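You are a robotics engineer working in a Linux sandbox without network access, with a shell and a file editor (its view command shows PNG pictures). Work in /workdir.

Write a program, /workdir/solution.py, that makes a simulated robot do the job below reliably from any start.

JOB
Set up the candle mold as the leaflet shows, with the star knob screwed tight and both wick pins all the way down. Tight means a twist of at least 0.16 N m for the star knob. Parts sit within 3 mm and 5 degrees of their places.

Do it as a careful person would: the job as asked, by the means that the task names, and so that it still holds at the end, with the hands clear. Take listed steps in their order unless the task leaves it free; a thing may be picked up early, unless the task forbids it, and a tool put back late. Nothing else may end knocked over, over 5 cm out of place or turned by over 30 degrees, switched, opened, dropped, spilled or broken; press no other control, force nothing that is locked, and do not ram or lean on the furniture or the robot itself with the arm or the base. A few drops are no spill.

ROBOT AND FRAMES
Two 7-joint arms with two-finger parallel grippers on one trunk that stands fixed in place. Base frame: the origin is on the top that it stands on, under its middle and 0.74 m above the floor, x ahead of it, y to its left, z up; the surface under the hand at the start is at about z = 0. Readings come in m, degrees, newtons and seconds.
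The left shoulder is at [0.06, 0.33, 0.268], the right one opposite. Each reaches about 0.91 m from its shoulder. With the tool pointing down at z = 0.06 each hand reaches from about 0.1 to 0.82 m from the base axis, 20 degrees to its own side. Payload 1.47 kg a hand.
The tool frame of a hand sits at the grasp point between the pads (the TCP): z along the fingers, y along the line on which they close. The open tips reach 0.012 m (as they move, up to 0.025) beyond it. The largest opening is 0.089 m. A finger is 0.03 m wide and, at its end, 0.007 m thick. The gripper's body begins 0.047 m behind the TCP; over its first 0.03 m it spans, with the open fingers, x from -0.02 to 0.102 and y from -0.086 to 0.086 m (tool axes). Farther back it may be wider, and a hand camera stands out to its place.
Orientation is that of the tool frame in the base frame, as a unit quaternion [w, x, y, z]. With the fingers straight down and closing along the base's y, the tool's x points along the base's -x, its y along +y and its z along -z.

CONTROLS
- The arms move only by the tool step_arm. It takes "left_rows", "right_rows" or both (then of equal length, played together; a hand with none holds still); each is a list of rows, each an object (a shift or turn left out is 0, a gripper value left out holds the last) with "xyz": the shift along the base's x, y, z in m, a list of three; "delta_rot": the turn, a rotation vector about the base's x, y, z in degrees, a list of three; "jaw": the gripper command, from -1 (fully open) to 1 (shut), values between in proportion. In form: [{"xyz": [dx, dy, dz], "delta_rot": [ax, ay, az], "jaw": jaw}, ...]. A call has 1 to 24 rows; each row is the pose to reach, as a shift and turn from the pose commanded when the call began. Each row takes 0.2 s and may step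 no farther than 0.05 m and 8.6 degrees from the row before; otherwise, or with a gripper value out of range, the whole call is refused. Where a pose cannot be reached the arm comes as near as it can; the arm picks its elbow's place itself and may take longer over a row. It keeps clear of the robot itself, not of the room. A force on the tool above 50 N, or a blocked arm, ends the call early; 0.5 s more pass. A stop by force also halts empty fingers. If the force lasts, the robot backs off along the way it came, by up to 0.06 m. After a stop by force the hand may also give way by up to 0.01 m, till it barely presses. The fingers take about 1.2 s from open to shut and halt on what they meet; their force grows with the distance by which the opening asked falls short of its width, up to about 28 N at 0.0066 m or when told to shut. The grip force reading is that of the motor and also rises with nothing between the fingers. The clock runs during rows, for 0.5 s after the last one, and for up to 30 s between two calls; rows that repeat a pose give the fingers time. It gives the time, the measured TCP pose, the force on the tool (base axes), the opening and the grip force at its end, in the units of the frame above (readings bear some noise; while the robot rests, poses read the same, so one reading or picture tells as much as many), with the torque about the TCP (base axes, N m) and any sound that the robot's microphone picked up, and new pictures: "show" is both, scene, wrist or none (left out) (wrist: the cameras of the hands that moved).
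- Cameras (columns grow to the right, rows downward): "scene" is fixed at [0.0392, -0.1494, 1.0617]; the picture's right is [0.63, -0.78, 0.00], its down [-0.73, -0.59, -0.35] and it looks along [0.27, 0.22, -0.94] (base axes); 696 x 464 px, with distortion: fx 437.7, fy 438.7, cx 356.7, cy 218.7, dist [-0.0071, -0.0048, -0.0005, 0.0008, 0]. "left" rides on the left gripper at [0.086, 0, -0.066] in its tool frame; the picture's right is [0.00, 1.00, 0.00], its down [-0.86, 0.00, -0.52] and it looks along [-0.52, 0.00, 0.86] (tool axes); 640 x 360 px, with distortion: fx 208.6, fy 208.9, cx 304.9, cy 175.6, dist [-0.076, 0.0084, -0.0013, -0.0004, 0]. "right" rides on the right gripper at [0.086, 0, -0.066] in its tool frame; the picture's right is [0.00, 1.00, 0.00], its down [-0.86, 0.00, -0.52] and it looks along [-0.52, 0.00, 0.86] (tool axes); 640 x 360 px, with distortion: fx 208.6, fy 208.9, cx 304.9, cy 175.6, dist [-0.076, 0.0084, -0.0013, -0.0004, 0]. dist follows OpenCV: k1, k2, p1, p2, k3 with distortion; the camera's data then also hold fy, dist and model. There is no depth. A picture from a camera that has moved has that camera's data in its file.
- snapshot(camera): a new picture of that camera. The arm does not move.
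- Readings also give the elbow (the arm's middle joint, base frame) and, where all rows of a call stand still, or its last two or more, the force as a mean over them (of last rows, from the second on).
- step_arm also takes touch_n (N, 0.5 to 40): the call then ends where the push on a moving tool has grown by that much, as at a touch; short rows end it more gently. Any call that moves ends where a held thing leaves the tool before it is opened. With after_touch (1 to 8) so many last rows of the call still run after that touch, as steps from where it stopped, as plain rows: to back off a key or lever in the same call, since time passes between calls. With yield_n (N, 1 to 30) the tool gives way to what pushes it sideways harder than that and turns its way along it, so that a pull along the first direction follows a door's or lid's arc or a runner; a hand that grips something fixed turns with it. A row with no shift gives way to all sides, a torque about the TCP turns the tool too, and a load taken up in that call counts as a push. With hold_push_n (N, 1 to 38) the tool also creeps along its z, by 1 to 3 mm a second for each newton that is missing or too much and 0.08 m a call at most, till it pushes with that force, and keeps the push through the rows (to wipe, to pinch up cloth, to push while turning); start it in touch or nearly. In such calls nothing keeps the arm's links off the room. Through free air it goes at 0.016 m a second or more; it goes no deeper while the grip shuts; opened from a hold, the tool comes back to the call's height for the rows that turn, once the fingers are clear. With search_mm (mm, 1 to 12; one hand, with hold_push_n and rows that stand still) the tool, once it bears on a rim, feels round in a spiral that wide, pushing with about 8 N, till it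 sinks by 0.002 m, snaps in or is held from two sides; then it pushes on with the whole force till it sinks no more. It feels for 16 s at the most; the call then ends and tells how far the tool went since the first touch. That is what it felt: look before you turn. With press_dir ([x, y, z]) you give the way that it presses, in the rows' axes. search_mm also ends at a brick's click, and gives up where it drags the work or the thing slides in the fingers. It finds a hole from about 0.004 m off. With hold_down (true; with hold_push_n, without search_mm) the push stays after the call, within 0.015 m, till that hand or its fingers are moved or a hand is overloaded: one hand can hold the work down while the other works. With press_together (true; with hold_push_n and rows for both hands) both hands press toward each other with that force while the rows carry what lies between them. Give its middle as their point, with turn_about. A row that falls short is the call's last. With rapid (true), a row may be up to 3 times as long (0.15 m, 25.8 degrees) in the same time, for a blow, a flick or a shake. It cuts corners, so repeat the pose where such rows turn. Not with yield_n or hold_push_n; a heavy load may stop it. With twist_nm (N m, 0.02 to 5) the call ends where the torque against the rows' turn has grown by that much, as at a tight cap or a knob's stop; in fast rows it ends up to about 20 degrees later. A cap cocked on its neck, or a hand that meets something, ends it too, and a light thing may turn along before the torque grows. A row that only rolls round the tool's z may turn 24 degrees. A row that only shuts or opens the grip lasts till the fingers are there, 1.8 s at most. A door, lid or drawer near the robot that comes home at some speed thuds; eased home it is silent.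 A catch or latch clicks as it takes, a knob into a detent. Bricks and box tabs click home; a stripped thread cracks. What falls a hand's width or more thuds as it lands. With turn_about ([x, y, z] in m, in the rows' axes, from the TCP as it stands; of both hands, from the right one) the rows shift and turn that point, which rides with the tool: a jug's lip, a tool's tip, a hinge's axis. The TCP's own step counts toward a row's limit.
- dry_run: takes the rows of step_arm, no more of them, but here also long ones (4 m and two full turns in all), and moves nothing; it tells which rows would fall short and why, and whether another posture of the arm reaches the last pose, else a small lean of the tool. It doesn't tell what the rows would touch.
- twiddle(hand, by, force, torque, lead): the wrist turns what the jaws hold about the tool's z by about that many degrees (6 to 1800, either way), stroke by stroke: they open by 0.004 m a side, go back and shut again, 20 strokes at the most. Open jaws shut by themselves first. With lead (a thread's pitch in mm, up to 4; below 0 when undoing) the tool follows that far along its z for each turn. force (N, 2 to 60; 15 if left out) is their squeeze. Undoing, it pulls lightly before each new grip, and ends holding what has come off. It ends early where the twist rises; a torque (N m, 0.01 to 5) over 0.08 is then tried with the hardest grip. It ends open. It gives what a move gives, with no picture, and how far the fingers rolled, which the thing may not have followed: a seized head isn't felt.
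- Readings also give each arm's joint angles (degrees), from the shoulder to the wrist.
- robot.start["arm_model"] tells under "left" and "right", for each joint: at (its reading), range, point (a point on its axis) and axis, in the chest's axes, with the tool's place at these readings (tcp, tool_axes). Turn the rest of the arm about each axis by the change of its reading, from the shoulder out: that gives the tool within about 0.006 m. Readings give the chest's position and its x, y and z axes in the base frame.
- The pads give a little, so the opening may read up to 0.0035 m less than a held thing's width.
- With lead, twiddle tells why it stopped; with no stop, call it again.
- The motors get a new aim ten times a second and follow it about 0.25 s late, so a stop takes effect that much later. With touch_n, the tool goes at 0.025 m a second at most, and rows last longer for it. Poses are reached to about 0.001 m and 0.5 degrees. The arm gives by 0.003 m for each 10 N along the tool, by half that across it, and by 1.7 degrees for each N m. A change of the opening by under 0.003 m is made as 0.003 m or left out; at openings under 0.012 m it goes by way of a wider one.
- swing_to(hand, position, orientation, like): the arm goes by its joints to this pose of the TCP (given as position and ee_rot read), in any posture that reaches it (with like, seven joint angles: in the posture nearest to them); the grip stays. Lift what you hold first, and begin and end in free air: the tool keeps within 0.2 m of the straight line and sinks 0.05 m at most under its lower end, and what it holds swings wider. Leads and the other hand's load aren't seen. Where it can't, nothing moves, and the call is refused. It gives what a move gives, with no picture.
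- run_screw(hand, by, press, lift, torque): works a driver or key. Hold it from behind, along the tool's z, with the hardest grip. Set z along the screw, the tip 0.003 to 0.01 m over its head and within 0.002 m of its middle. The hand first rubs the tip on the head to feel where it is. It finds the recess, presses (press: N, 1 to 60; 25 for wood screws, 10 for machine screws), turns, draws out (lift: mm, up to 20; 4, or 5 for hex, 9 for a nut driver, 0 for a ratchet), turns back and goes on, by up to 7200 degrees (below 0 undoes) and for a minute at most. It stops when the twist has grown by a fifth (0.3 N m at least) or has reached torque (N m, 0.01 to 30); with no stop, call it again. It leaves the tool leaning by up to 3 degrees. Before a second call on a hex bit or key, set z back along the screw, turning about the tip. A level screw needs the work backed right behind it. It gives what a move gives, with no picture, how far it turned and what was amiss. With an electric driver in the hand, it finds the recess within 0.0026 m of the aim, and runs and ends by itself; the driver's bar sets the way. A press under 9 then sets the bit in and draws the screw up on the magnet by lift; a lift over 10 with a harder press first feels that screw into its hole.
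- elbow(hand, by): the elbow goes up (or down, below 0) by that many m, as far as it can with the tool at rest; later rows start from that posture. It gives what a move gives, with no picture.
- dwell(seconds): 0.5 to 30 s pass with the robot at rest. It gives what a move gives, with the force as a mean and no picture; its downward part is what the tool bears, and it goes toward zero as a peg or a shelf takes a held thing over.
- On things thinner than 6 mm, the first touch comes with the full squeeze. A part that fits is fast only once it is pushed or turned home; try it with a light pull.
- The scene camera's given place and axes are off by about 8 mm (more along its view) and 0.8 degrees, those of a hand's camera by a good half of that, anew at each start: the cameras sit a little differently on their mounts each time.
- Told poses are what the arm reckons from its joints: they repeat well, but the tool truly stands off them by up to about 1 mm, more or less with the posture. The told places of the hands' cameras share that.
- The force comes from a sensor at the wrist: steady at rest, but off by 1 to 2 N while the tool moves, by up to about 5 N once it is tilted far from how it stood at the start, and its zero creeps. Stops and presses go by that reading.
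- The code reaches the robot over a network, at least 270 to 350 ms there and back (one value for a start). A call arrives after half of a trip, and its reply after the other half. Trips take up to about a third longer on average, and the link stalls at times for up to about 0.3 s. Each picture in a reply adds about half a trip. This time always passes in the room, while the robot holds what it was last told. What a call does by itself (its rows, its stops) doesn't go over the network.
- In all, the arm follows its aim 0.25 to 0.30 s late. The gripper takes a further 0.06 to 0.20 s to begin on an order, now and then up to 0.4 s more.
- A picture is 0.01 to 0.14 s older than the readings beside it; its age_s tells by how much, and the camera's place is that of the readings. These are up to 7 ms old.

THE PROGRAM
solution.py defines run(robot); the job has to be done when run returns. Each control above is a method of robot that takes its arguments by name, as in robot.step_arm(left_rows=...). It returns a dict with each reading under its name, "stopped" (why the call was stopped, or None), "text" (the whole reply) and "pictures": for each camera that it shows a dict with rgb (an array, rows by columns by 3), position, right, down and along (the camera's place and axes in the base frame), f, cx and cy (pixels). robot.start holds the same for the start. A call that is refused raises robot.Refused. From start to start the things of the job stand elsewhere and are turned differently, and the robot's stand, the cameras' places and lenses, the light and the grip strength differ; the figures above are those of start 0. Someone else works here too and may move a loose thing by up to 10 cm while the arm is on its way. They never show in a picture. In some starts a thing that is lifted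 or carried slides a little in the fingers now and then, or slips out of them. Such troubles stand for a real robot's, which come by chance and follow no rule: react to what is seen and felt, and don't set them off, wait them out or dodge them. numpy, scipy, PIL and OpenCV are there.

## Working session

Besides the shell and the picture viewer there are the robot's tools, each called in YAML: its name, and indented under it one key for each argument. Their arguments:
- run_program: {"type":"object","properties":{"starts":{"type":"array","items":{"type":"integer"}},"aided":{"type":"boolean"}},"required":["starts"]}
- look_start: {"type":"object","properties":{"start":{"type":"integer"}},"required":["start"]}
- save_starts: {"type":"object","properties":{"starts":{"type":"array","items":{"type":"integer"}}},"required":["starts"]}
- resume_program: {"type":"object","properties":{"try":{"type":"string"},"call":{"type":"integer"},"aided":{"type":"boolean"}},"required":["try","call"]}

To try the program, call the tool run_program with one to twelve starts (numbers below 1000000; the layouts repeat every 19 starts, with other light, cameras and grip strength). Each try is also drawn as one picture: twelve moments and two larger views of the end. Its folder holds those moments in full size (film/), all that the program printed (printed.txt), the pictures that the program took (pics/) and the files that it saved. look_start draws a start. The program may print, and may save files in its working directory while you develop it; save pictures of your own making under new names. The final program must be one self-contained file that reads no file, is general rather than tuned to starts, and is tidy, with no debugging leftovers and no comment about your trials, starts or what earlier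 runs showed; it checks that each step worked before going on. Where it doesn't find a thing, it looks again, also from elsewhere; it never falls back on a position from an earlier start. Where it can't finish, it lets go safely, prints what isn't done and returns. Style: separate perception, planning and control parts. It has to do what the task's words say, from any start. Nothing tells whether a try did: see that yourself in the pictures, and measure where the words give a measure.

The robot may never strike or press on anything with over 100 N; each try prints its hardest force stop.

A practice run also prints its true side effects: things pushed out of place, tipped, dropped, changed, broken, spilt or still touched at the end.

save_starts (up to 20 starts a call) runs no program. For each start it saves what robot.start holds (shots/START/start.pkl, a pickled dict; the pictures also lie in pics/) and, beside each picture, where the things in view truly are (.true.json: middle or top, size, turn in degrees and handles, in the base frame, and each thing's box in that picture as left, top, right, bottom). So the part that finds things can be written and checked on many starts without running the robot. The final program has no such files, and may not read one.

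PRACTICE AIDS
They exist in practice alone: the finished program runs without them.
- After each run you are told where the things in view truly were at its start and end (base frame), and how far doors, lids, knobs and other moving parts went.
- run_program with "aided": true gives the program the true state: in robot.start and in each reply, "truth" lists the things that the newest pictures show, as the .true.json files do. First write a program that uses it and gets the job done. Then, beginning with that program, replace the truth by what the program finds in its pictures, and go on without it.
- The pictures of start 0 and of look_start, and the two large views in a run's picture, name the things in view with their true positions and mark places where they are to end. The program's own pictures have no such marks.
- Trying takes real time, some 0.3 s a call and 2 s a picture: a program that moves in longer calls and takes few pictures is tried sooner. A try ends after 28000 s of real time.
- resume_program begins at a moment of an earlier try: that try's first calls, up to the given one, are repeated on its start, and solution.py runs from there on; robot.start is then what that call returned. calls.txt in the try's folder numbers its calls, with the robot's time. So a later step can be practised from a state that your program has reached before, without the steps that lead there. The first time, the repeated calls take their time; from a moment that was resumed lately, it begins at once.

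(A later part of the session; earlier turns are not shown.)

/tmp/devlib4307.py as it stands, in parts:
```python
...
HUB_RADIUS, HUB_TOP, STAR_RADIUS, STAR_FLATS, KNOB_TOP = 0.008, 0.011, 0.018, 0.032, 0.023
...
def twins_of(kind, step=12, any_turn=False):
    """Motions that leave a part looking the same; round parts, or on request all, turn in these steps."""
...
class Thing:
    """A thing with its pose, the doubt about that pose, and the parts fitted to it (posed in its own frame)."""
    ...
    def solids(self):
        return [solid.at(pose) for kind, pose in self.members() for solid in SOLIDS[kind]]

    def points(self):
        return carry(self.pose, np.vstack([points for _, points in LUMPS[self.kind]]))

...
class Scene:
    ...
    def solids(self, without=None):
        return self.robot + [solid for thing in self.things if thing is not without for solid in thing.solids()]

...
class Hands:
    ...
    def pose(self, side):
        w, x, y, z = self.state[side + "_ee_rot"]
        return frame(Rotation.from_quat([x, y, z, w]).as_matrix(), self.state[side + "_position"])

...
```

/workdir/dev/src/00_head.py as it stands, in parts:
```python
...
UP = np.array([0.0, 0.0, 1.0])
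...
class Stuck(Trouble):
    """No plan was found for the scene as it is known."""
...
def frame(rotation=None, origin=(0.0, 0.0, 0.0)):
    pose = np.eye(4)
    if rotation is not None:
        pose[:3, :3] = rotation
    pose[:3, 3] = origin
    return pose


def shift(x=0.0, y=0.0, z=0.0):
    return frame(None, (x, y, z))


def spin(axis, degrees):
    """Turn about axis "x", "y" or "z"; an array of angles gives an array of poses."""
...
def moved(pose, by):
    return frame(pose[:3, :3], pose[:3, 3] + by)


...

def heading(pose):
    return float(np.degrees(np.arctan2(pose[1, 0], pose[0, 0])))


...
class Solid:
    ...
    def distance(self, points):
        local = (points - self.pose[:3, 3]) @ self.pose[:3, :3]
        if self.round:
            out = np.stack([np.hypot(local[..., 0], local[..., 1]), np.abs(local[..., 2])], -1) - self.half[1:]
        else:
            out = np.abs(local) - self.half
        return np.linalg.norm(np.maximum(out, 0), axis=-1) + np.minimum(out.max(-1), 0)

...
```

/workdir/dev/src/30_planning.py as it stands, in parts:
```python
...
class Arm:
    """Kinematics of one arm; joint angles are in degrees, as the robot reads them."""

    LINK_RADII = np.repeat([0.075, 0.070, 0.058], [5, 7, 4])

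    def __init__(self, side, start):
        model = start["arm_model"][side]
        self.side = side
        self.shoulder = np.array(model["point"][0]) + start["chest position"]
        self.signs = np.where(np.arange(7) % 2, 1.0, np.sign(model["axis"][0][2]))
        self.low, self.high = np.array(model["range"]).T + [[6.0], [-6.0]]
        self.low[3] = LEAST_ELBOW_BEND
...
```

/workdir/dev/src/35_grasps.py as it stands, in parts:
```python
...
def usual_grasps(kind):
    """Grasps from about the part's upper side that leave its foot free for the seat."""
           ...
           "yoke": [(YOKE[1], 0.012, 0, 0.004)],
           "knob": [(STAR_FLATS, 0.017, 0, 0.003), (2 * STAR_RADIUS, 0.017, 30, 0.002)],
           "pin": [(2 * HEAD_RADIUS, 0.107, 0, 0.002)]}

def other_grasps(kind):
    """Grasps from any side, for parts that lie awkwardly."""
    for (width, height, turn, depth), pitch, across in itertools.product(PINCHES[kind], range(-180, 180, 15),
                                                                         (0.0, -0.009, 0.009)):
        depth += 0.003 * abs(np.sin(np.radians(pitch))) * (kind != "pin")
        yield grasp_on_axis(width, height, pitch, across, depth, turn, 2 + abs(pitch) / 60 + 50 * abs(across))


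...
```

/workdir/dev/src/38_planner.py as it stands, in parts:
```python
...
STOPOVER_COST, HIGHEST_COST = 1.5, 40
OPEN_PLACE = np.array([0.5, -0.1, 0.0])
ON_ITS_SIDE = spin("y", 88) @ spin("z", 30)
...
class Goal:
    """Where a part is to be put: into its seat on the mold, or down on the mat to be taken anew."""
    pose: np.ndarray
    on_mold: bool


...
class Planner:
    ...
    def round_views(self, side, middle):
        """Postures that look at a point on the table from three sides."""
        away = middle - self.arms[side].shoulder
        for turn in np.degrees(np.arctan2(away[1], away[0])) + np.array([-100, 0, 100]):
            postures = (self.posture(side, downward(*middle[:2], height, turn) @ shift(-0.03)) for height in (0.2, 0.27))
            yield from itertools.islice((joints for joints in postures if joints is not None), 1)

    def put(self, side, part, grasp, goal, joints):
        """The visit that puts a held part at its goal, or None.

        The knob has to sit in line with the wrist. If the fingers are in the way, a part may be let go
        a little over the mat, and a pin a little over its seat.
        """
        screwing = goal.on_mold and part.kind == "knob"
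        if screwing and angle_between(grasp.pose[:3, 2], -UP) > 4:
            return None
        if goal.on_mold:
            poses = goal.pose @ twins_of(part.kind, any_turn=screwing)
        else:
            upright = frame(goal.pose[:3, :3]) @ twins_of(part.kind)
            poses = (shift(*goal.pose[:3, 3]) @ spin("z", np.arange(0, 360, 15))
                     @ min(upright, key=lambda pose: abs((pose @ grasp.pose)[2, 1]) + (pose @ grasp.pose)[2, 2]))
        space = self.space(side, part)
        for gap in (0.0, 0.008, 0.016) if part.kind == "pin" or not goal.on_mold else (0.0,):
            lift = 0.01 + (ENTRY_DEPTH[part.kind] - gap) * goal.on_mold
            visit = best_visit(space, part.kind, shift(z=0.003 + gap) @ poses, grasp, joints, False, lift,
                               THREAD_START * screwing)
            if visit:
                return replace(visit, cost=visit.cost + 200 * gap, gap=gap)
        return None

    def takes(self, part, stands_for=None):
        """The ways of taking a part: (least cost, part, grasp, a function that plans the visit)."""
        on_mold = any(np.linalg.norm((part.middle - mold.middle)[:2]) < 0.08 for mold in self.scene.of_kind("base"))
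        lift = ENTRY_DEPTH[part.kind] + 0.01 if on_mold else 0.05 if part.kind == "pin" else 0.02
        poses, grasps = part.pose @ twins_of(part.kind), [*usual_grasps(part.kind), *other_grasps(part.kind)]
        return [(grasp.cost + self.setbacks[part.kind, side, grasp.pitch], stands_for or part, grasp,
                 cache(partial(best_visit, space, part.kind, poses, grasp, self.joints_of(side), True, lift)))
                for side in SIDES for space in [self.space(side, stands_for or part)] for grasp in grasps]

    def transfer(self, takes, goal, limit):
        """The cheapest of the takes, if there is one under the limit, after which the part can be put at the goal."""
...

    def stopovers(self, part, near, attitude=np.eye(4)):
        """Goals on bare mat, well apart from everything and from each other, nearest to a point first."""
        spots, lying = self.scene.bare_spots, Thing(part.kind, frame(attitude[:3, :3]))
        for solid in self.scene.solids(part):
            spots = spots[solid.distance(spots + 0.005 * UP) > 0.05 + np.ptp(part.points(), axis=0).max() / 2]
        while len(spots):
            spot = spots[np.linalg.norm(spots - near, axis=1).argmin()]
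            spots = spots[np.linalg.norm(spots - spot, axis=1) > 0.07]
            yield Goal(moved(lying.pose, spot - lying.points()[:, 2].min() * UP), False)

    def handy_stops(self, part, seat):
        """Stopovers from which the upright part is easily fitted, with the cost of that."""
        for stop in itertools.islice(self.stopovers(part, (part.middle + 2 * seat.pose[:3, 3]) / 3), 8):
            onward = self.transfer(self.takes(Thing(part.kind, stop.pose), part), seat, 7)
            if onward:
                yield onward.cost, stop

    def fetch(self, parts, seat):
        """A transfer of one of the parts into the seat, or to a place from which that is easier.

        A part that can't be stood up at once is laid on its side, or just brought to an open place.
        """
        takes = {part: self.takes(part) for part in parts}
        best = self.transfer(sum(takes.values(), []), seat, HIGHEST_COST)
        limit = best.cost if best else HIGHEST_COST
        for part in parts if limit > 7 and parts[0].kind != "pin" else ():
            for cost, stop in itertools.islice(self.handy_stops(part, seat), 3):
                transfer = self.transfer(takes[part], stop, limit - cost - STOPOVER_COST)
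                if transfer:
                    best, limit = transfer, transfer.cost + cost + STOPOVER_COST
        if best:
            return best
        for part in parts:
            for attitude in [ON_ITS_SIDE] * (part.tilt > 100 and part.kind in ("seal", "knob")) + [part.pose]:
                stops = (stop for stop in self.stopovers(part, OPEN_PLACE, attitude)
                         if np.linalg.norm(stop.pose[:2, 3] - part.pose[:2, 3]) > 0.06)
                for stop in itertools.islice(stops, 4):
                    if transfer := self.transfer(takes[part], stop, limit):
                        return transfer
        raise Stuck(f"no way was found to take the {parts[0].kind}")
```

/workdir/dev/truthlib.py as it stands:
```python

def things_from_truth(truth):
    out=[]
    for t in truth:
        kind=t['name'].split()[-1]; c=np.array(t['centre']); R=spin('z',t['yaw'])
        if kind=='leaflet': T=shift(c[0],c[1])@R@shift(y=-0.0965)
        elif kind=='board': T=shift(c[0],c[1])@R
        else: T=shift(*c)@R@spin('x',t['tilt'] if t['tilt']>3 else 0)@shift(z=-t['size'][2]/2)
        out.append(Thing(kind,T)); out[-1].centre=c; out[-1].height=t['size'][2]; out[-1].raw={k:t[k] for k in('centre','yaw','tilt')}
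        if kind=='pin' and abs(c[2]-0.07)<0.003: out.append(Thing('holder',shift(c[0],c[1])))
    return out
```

```bash
cd /workdir/dev && export OMP_NUM_THREADS=1 && python3 - <<'EOF'
p='/workdir/dev/src/38_planner.py'; s=open(p).read()
s=s.replace('''    """Where a part is to be put: into its seat on the mold, or down on the mat to be taken anew."""
    pose: np.ndarray
    on_mold: bool
''','''    """Where a part is to be put: into its seat, or down on the mat, turned by up to some angle, to be taken anew."""
    pose: np.ndarray
    on_mold: bool
    free_turn: float = 180.0
''')
s=s.replace('''            upright = frame(goal.pose[:3, :3]) @ twins_of(part.kind)
            poses = (shift(*goal.pose[:3, 3]) @ spin("z", np.arange(0, 360, 15))
                     @ min(upright, key=lambda pose: abs((pose @ grasp.pose)[2, 1]) + (pose @ grasp.pose)[2, 2]))
''','''            twins = frame(goal.pose[:3, :3]) @ twins_of(part.kind, 2)
            tools = twins @ grasp.pose
            poses = (shift(*goal.pose[:3, 3]) @ spin("z", np.arange(-goal.free_turn, goal.free_turn, 15))
                     @ twins[np.argmin(np.abs(tools[:, 2, 1]) + tools[:, 2, 2])])
''')
s=s.replace('''    def takes(self, part, stands_for=None):''','''    def takes(self, part, stands_for=None, fineness=1):''')
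s=s.replace('''        poses, grasps = part.pose @ twins_of(part.kind), [*usual_grasps(part.kind), *other_grasps(part.kind)]
''','''        poses = part.pose @ twins_of(part.kind, 12 / fineness)
        grasps = [*usual_grasps(part.kind), *other_grasps(part.kind, 15 / fineness)]
''')
i=s.index('    def stopovers(')
s=s[:i]+'''    def stopovers(self, part, near, attitude=np.eye(4)):
        """Goals on bare mat, apart from everything and from each other, nearest to a point first.

        A part that is not upright there has its top toward the robot.
        """
        spots, lying = self.scene.bare_spots, Thing(part.kind, frame(attitude[:3, :3]))
        for solid in self.scene.solids(part):
            spots = spots[solid.distance(spots + 0.005 * UP) > 0.05 + np.ptp(part.points(), axis=0).max() / 2]
        while len(spots):
            spot = spots[np.linalg.norm(spots - near, axis=1).argmin()]
            spots = spots[np.linalg.norm(spots - spot, axis=1) > 0.07]
            turned = spin("z", bearing(-spot) - bearing(attitude[:3, 2])) @ lying.pose
            yield Goal(moved(turned, spot - lying.points()[:, 2].min() * UP), False, 180 if lying.tilt < 5 else 45)

    def by_stopover(self, part, takes, seat, limit):
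        """The cheapest transfer that stands the part where it is easily fitted from; its cost includes that."""
        stops = itertools.islice(self.stopovers(part, (part.middle + 2 * seat.pose[:3, 3]) / 3), 8)
        onward = ((stop, self.transfer(self.takes(Thing(part.kind, stop.pose), part), seat, 6)) for stop in stops)
        best = None
        for stop, second in itertools.islice((pair for pair in onward if pair[1]), 4):
            if first := self.transfer(takes, stop, limit - second.cost - STOPOVER_COST):
                limit = first.cost + second.cost + STOPOVER_COST
                best = replace(first, cost=limit)
        return best

    def to_open_place(self, part, takes):
        """A transfer that lays an upside-down part on its side, or else just brings the part to an open place."""
        for attitude in [ON_ITS_SIDE] * (part.tilt > 100 and part.kind in ("seal", "knob")) + [part.pose]:
            stops = (stop for stop in self.stopovers(part, OPEN_PLACE, attitude)
                     if np.linalg.norm(stop.pose[:2, 3] - part.pose[:2, 3]) > 0.06)
            for stop in itertools.islice(stops, 5):
                if transfer := self.transfer(takes, stop, HIGHEST_COST):
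                    return transfer
        return None

    def fetch(self, parts, seat):
        """A transfer of one of the parts into the seat, or to a place from which that is easier."""
        for fineness in (1, 3):
            takes = {part: self.takes(part, fineness=fineness) for part in parts}
            best = self.transfer(sum(takes.values(), []), seat, HIGHEST_COST)
            for part in parts:
                if part.kind != "pin" and (best is None or best.cost > 8):
                    best = self.by_stopover(part, takes[part], seat, best.cost if best else HIGHEST_COST) or best
            for part in parts:
                best = best or self.to_open_place(part, takes[part])
            if best:
                return best
        raise Stuck(f"no way was found to take the {parts[0].kind}")
'''
s=s.replace('''        for turn in np.degrees(np.arctan2(away[1], away[0])) + np.array([-100, 0, 100]):''','''        for turn in bearing(middle - self.arms[side].shoulder) + np.array([-100, 0, 100]):''').replace('''        away = middle - self.arms[side].shoulder
''','')
s=s.replace("OPEN_PLACE = np.array([0.5, -0.1, 0.0])","OPEN_PLACE = np.array([0.45, -0.2, 0.0])")
open(p,'w').write(s)
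p='/workdir/dev/src/00_head.py'; s=open(p).read()
s=s.replace('''def heading(pose):
    return float(np.degrees(np.arctan2(pose[1, 0], pose[0, 0])))
''','''def bearing(vector):
    return float(np.degrees(np.arctan2(vector[1], vector[0])))


def heading(pose):
    return bearing(pose[:3, 0])
'''); open(p,'w').write(s)
p='/workdir/dev/src/35_grasps.py'; s=open(p).read()
s=s.replace('def other_grasps(kind):','def other_grasps(kind, step):').replace('range(-180, 180, 15),\n                                                                         (0.0','np.arange(-180, 180, step),\n                                                                         (0.0'); open(p,'w').write(s)
p='/workdir/dev/src/30_planning.py'; s=open(p).read()
s=s.replace('[0.075, 0.070, 0.058], [5, 7, 4]','[0.075, 0.070, 0.064, 0.058], [5, 3, 4, 4]'); open(p,'w').write(s)
EOF
(python3 plan1.py 4 18 13 2:pin=87 7:pin=87 1:pin=87 2:pin=87/1 7:pin=87/1 2:knob=180 7:knob=180 1:knob=180 > /tmp/o1 2>&1 & python3 plan1.py 2:seal=180 7:seal=180 1:seal=180 2:yoke=0 7:yoke=0 1:yoke=90 2:yoke=180 2:knob=54 7:knob=54 1:knob=90 > /tmp/o2 2>&1; wait); cat /tmp/o1 /tmp/o2
```

```text
4 se:l0(2) se:r0(2) tu:l0(1) tu:r-45.0(7) yo:r0(2) kn:l0(1) pi:l0(1) pi:r0(1) cpu 4
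18 se:l-10(4)[13s] se:r-30(7) tu:l0(1) tu:r10(1) yo:r0(3) kn:l-90.0(5)*90 kn:r75.0(5)*90 kn:r60.0(9)*[26s] kn:l0(1) pi:r0(1) pi:l0(1) cpu 56
13 se:l0(2) se:r0(2) tu:l0(1) tu:l10(1) yo:l0(2) kn:r105.0(9)*54 kn:r0.0(6) pi:l0(1) pi:r0(1) cpu 7
2:pin=87 pi:l0(1) pi:l90.0(6)*87 pi:r60.0(12) cpu 4
7:pin=87 pi:r0(1) pi:r90.0(8)*[12s]87 pi:r-45.0(10) cpu 14
1:pin=87 pi:l0(1) pi:r75.0(7)*87 pi:r-30.0(9) cpu 5
2:pin=87/1 pi:l0(1) pi:r-55.0(12)[11s] cpu 12
    pin [ 0.296 -0.016  0.007] 87 177
7:pin=87/1 pi:r0(1) FAIL:pin[9s] cpu 10
2:knob=180 kn:r-180.0(7)*180 kn:r-180.0(7)*180 kn:r-180.0(7)*180 kn:r-180.0(7)*180 kn:r-180.0(7)*180 kn:r-180.0(7)*180 LOOP cpu 13
7:knob=180 kn:l-180.0(9)*180 kn:l-180.0(7)*180 kn:r-180.0(7)*180 kn:r-180.0(7)*180 kn:r-180.0(7)*180 kn:r-180.0(7)*180 LOOP cpu 14
1:knob=180 kn:l-180.0(8)*180 kn:r-180.0(9)*180 kn:r-180.0(8)*180 kn:r-180.0(8)*180 kn:r-180.0(8)*180 kn:r-180.0(8)*180 LOOP cpu 12
2:seal=180 se:l0(2) se:r150.0(8)*[10s]88 se:r60.0(6) cpu 18
7:seal=180 se:l0(10)[53s] se:r150.0(8)*[22s]88 se:r-40(7)[8s] cpu 84
1:seal=180 se:l10(3) se:r150.0(8)*[13s]88 se:r60.0(16)*[22s] se:l0(2) cpu 39
2:yoke=0 yo:l0(2) cpu 1
7:yoke=0 yo:r0(3) cpu 1
    yoke [ 0.633 -0.052  0.01 ] 90 -87
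1:yoke=90 FAIL:yoke[3s] cpu 3
2:yoke=180 yo:r-180.0(7)*180 yo:r-180.0(7)*180 yo:r-180.0(7)*180 yo:r-180.0(7)*180 yo:r-180.0(7)*180 yo:r-180.0(7)*180 LOOP cpu 12
2:knob=54 kn:l-30.0(7)* kn:r0(1) cpu 3
7:knob=54 kn:l45.0(9)*[10s] kn:l0(1) cpu 11
1:knob=90 kn:r105.0(7)*90 kn:r90.0(6)*90 kn:l60.0(9)*[16s] kn:l0(1) cpu 20
```

```bash
cd /workdir/dev && export OMP_NUM_THREADS=1 && python3 - <<'EOF'
p='/workdir/dev/src/38_planner.py'; s=open(p).read()
s=s.replace('''        stops = itertools.islice(self.stopovers(part, (part.middle + 2 * seat.pose[:3, 3]) / 3), 8)
        onward = ((stop, self.transfer(self.takes(Thing(part.kind, stop.pose), part), seat, 6)) for stop in stops)
        best = None
        for stop, second in itertools.islice((pair for pair in onward if pair[1]), 4):
            if first := self.transfer(takes, stop, limit - second.cost - STOPOVER_COST):
                limit = first.cost + second.cost + STOPOVER_COST
                best = replace(first, cost=limit)
        return best
''','''        best = None
        for near in ((part.middle + seat.pose[:3, 3]) / 2, OPEN_PLACE):
            for stop in itertools.islice(self.stopovers(part, near), 4):
                second = self.transfer(self.takes(Thing(part.kind, stop.pose), part), seat, min(limit - 3, 7))
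                first = second and self.transfer(takes, stop, limit - second.cost - STOPOVER_COST)
                if first:
                    best = replace(first, cost=first.cost + second.cost + STOPOVER_COST)
                    limit = best.cost - 1
        return best
''')
open(p,'w').write(s)
p='/workdir/dev/src/35_grasps.py'; s=open(p).read()
s=s.replace('''"knob": [(STAR_FLATS, 0.017, 0, 0.003), (2 * STAR_RADIUS, 0.017, 30, 0.002)]''','''"knob": [(STAR_FLATS, 0.017, 0, 0.003), (2 * STAR_RADIUS, 0.017, 30, 0.002), (2 * STAR_RADIUS, 0.0135, 30, 0.002)]''')
s=s.replace("np.arange(-180, 180, step),","range(-180, 180, step),")
open(p,'w').write(s)
p='/workdir/dev/src/38_planner.py'; s=open(p).read(); open(p,'w').write(s.replace("15 / fineness","15 // fineness"))
EOF
(python3 plan1.py 18 13 2:knob=180 7:knob=180 1:knob=180 1:knob=90 7:knob=90 2:knob=90 2:r1 2:r2 2:r3 2:r4 2:r5 3:r1 3:r2 3:r3 3:r4 1:r1 1:r2 1:r3 1:r4 1:r5 > /tmp/o1 2>&1 & python3 plan1.py 7:r1 7:r2 7:r3 7:r4 0:r1 0:r2 0:r3 0:r4 > /tmp/o2 2>&1; wait); cat /tmp/o1 /tmp/o2
```

```text
Still running in the background as job /tmp/bash_jobs.1000/4668750acb78 (pid 4340).
```

```bash
cat /tmp/o1 | tail -60; echo ------; cat /tmp/o2 | tail -60; ls /workdir /workdir/src /workdir/dev; wc -l /workdir/src/*
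```

```text
18 se:l-10(4)[15s] se:r-30(7)[6s] tu:l0(1) tu:r10(1) yo:r0(3) kn:l-90(5)*[7s]90 kn:r75(5)*[6s]90 kn:r60(9)*[30s] kn:l0(1) pi:r0(1) pi:l0(1) cpu 71
13 se:l0(2) se:r0(2) tu:l0(1) tu:l10(1) yo:l0(2) kn:r105(9)*54 kn:r0(6) pi:l0(1) pi:r0(1) cpu 8
2:knob=180 kn:r-120(11)*88 kn:r60(10)*[36s] kn:l0(1) cpu 40
7:knob=180 kn:l-180(9)*180 kn:r-120(9)*88 kn:l60(10)*[30s] kn:l0(1) cpu 39
1:knob=180 kn:r150(13)*88 kn:r-90(6)*88 kn:r-20(9)*[29s] kn:l0(1) cpu 38
1:knob=90 kn:r105(7)*90 kn:r90(5)*90 kn:l60(9)*[33s] kn:l0(1) cpu 39
7:knob=90 kn:l90(6)*90 kn:r60(10)*[30s] kn:l0(1) cpu 35
2:knob=90 kn:l-75(5)*90 kn:r90(4)*[6s]90 kn:r75(5)*90 kn:r60(9)*[22s] kn:l0(1) cpu 38
2:r1 se:r0(2) se:l0(3) tu:l0(1) tu:l20(2) yo:l0(2) kn:r60(9)*[14s] kn:l0(1) pi:l0(1) pi:r0(1) cpu 19
2:r2 se:l0(2) se:r0(3) tu:l0(1) tu:r10(1) yo:r0(2) kn:l20(5)* kn:l0(1) pi:l0(1) pi:r0(1) cpu 7
2:r3 se:r0(2) se:l0(3) tu:l0(1) tu:r60(8)[9s] yo:l0(3) kn:r20(4)* kn:l0(1) pi:l0(1) pi:r0(1) cpu 15
2:r4 se:r0(2) se:l0(3) tu:l0(1) tu:r60(8) yo:l0(3) kn:l-50(7)*90 kn:l60(10)*[28s] kn:l0(1) pi:l0(1) pi:r0(1) cpu 41
2:r5 se:l0(2) se:r0(3) tu:l0(1) tu:r0(0) yo:r0(2) kn:r20(5)* kn:l0(1) pi:l0(1) pi:r0(1) cpu 4
3:r1 se:l0(2) se:r10(3) tu:l0(1) tu:r-45(8)[9s] yo:r0(3) kn:r0(1) pi:l0(1) pi:l0(1) cpu 14
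3:r2 se:l0(2) se:l30(5) tu:l0(1) tu:r10(1) yo:r0(2) kn:r40(8)*[10s] kn:l0(1) pi:l0(1) pi:l0(1) cpu 16
    knob [ 0.817 -0.022  0.016] 90 115
3:r3 se:l0(2) se:r10(4) tu:l0(1) tu:r-40(6) yo:r0(3) FAIL:knob[3s] pi:l0(1) pi:l0(1) cpu 12
3:r4 se:l0(2) se:r10(3) tu:l0(1) tu:r10(1) yo:r0(2) kn:r0(6) pi:l0(1) pi:l0(1) cpu 4
1:r1 se:l0(3) se:l10(3) tu:l0(1) tu:l20(2) yo:r10(4) kn:l0(1) pi:l0(1) pi:l0(1) cpu 4
1:r2 se:l0(2) se:l10(3) tu:l20(1) tu:r-60(7)[17s] yo:r10(4) kn:l50(9)*[16s] kn:l0(1) pi:l0(1) pi:l0(1) cpu 38
1:r3 se:l0(2) se:l10(3) tu:l20(1) tu:l50(6)[21s] yo:r10(4) kn:l90(6)*[7s]90 kn:l60(11)*[17s] kn:l0(1) pi:l0(1) pi:l0(1) cpu 50
1:r4 se:l0(3) se:l10(3) tu:l0(1) tu:l20(1) yo:r10(4) kn:r90(6)*90 kn:r60(9)*[37s] kn:r0(1) pi:l0(1) pi:l0(1) cpu 46
1:r5 se:l0(3) se:l10(3) tu:l0(1) tu:l20(2) yo:r10(4) kn:r0(1) pi:l0(1) pi:l0(1) cpu 6
------
7:r1 se:r0(2) se:r-30(7) tu:r10(1) tu:r60(6)[14s] yo:r0(3) kn:r60(15)*[7s] kn:l0(1) pi:r0(1) pi:l0(1) cpu 35
7:r2 se:r0(3) se:r-30(7) tu:l0(1) tu:r10(1) yo:r0(3) kn:r0(2) pi:r0(1) pi:l0(1) cpu 14
7:r3 se:r0(2) se:r-30(7) tu:l0(2) tu:r10(1) yo:r0(3) kn:r60(9)*[35s] kn:l0(1) pi:r0(1) pi:l0(1) cpu 49
7:r4 se:r10(3) se:r-30(7) tu:l0(2) tu:r10(1) yo:r0(3) kn:r60(9)*[31s] kn:l0(1) pi:r0(1) pi:l0(1) cpu 47
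0:r1 se:r0(3) se:r-30(6) tu:r0(1) tu:r10(1) yo:r0(3) kn:l45(8)*[34s] kn:r0(1) pi:r0(1) pi:l0(1) cpu 48
0:r2 se:l0(3) se:r-30(6) tu:r10(1) tu:r-30(6)[11s] yo:r0(3) kn:l0(1) pi:r0(1) pi:l0(1) cpu 25
0:r3 se:l0(3) se:r-30(6) tu:l0(1) tu:r10(1) yo:r0(3) kn:l0(7) pi:r0(1) pi:l0(1) cpu 15
0:r4 se:r0(3) se:r-30(6) tu:l0(1) tu:r10(1) yo:r0(3) kn:l0(1) pi:r0(1) pi:l0(1) cpu 15
/workdir:
__pycache__
dev
pics
runs
shots
solution.py
start0

/workdir/dev:
build.sh
c1.py
data.py
dbg.py
e1.py
e2.py
e3.py
e4.py
e5.py
e6.py
kin0.py
mock0.py
mock1.py
p1.py
p10.py
p11.py
p12.py
p13.py
p14.py
p2.py
p3.py
p4.py
p5.py
p6.py
p7.py
p8.py
p9.py
plan1.py
q1.py
q2.py
q3.py
q4.py
q5.py
q6.py
q7.py
q8.py
replay.py
sheet.py
src
src_bak_011
t1.py
t2.py
t3.py
t4.py
t5.py
truthlib.py
vlib.py
xlib.pyls: cannot access '/workdir/src': No such file or directory
wc: '/workdir/src/*': No such file or directory
```

```bash
cd /workdir/dev; wc -l src/*; cat build.sh; cat src/00_head.py
```

```text
  173 src/00_head.py
  152 src/10_parts.py
   18 src/15_hand.py
  221 src/20_perception.py
  313 src/25_scene.py
  271 src/30_planning.py
  141 src/35_grasps.py
  169 src/38_planner.py
  102 src/40_control.py
  382 src/50_job.py
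 1942 total
#!/bin/bash
# build.sh: development build; build.sh final: the program alone
cd /workdir
if [ "$1" = final ]; then cat dev/src/[0-5]*.py > solution.py; else cat dev/src/[0-5]*.py dev/truthlib.py dev/dbg.py "$@" > solution.py; fi
python3 -m py_compile solution.py && wc -l solution.py
"""Sets up the two-cavity candle mold: seals, tubes, yoke, star knob, wick pins.

The file has five parts: geometry and the parts' shapes, perception, planning, control, and the job.
Poses are 4 x 4 matrices in the base frame; lengths are in m and angles in degrees.
"""
import heapq
import itertools
from collections import Counter
from dataclasses import dataclass, field, replace
from functools import cache, partial

import cv2
import numpy as np
from scipy.linalg import block_diag
from scipy.spatial.distance import cdist
from scipy.spatial.transform import Rotation

SIDES = ("left", "right")
OTHER = {"left": "right", "right": "left"}
OUTWARD = {"left": 1, "right": -1}
UP = np.array([0.0, 0.0, 1.0])


class Trouble(Exception):
    """A step did not work as planned; the job looks again and tries anew."""


class Barred(Trouble):
    """The arm has no way to a posture, or the robot refused it."""


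class Stuck(Trouble):
    """No plan was found for the scene as it is known."""


class Moved(Trouble):
    """A thing is not where the plan had it."""


# ======================================================================================================
# Geometry
# ======================================================================================================

def frame(rotation=None, origin=(0.0, 0.0, 0.0)):
    pose = np.eye(4)
    if rotation is not None:
        pose[:3, :3] = rotation
    pose[:3, 3] = origin
    return pose


def shift(x=0.0, y=0.0, z=0.0):
    return frame(None, (x, y, z))


def spin(axis, degrees):
    """Turn about axis "x", "y" or "z"; an array of angles gives an array of poses."""
    angle = np.radians(np.asarray(degrees, float))
    i, j = {"x": (1, 2), "y": (2, 0), "z": (0, 1)}[axis]
    pose = np.zeros(angle.shape + (4, 4)) + np.eye(4)
    pose[..., i, i] = pose[..., j, j] = np.cos(angle)
    pose[..., j, i] = np.sin(angle)
    pose[..., i, j] = -pose[..., j, i]
    return pose


def invert(pose):
    return frame(pose[:3, :3].T, -pose[:3, :3].T @ pose[:3, 3])


def carry(pose, points):
    """Points given in a frame (or in each of many frames), in that frame's parent."""
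    return np.asarray(points) @ np.swapaxes(pose[..., :3, :3], -1, -2) + (
        pose[:3, 3] if pose.ndim == 2 else pose[..., None, :3, 3])


def unit(vectors):
    return vectors / (np.linalg.norm(vectors, axis=-1, keepdims=True) + 1e-12)


def moved(pose, by):
    return frame(pose[:3, :3], pose[:3, 3] + by)


def nudged(pose, by, pivot):
    """The pose shifted by by[:3] and turned about the pivot by the rotation vector by[3:] (radians)."""
    return frame(Rotation.from_rotvec(by[3:]).as_matrix(), pivot + by[:3]) @ moved(pose, -pivot)


def difference(start, end):
    """The shift and the rotation vector, both in the parent's axes, that lead from start to end."""
    turn = Rotation.from_matrix(end[:3, :3] @ start[:3, :3].T).as_rotvec(degrees=True)
    return end[:3, 3] - start[:3, 3], turn


def between(start, end, step, turn_step):
    """Poses on the straight way from start to end, without start."""
    way, turn = difference(start, end)
    count = int(np.ceil(max(np.linalg.norm(way) / step, np.linalg.norm(turn) / turn_step, 1e-6)))
    return [frame(Rotation.from_rotvec(turn * t, degrees=True).as_matrix() @ start[:3, :3], start[:3, 3] + way * t)
            for t in np.arange(1, count + 1) / count]


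def angle_between(a, b):
    return float(np.degrees(np.arctan2(np.linalg.norm(np.cross(a, b)), np.dot(a, b))))


def bearing(vector):
    return float(np.degrees(np.arctan2(vector[1], vector[0])))


def heading(pose):
    return bearing(pose[:3, 0])


def ramp(values, low, high):
    return np.clip((values - low) / (high - low), 0, 1)


def ring(radius, count, z=0.0):
    angle = np.arange(count) * 2 * np.pi / count
    return np.stack([radius * np.cos(angle), radius * np.sin(angle), np.full(count, z)], 1)


def lattice(xs, ys, zs):
    return np.array(list(itertools.product(xs, ys, zs)), float)


@dataclass
class Solid:
    """A box, or a drum about its own z, for collision checks."""
    pose: np.ndarray
    half: np.ndarray
    round: bool = False

    def at(self, pose):
        return Solid(pose @ self.pose, self.half, self.round)

    def distance(self, points):
        local = (points - self.pose[:3, 3]) @ self.pose[:3, :3]
        if self.round:
            out = np.stack([np.hypot(local[..., 0], local[..., 1]), np.abs(local[..., 2])], -1) - self.half[1:]
        else:
            out = np.abs(local) - self.half
        return np.linalg.norm(np.maximum(out, 0), axis=-1) + np.minimum(out.max(-1), 0)

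    def blocks(self, eye, points):
        """Which points are hidden from the eye by this solid."""
        start = self.pose[:3, :3].T @ (eye - self.pose[:3, 3])[:, None]
        ray = self.pose[:3, :3].T @ (points - eye).T + 1e-12
        through, half = -start / ray, np.abs(self.half[:, None] / ray)
        enter, leave = (through - half).max(0), (through + half).min(0)
        if self.round:
            square = ray[0] ** 2 + ray[1] ** 2
            through = -(start[0] * ray[0] + start[1] * ray[1]) / square
            half = np.sqrt(np.maximum(through ** 2 - (start[0] ** 2 + start[1] ** 2 - self.half[0] ** 2) / square, 0))
            enter, leave = np.maximum(enter, through - half), np.minimum(leave, through + half)
        return np.maximum(enter, 0) < np.minimum(leave, 1 - 0.001 / np.linalg.norm(ray, axis=0))

    def surface(self):
        """Points spread over the solid's outline."""
        xs, ys, zs = (np.linspace(-h, h, int(2 * h / 0.015) + 2) for h in self.half)
        local = np.vstack([ring(self.half[0], 8, z) for z in zs]) if self.round else lattice(xs, ys, zs)
        return carry(self.pose, local)


def box(length, width, bottom, top, x=0.0, y=0.0):
    return Solid(shift(x, y, (bottom + top) / 2), np.array([length, width, top - bottom]) / 2)


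def drum(radius, bottom, top):
    return Solid(shift(z=(bottom + top) / 2), np.array([radius, radius, (top - bottom) / 2]), True)
```

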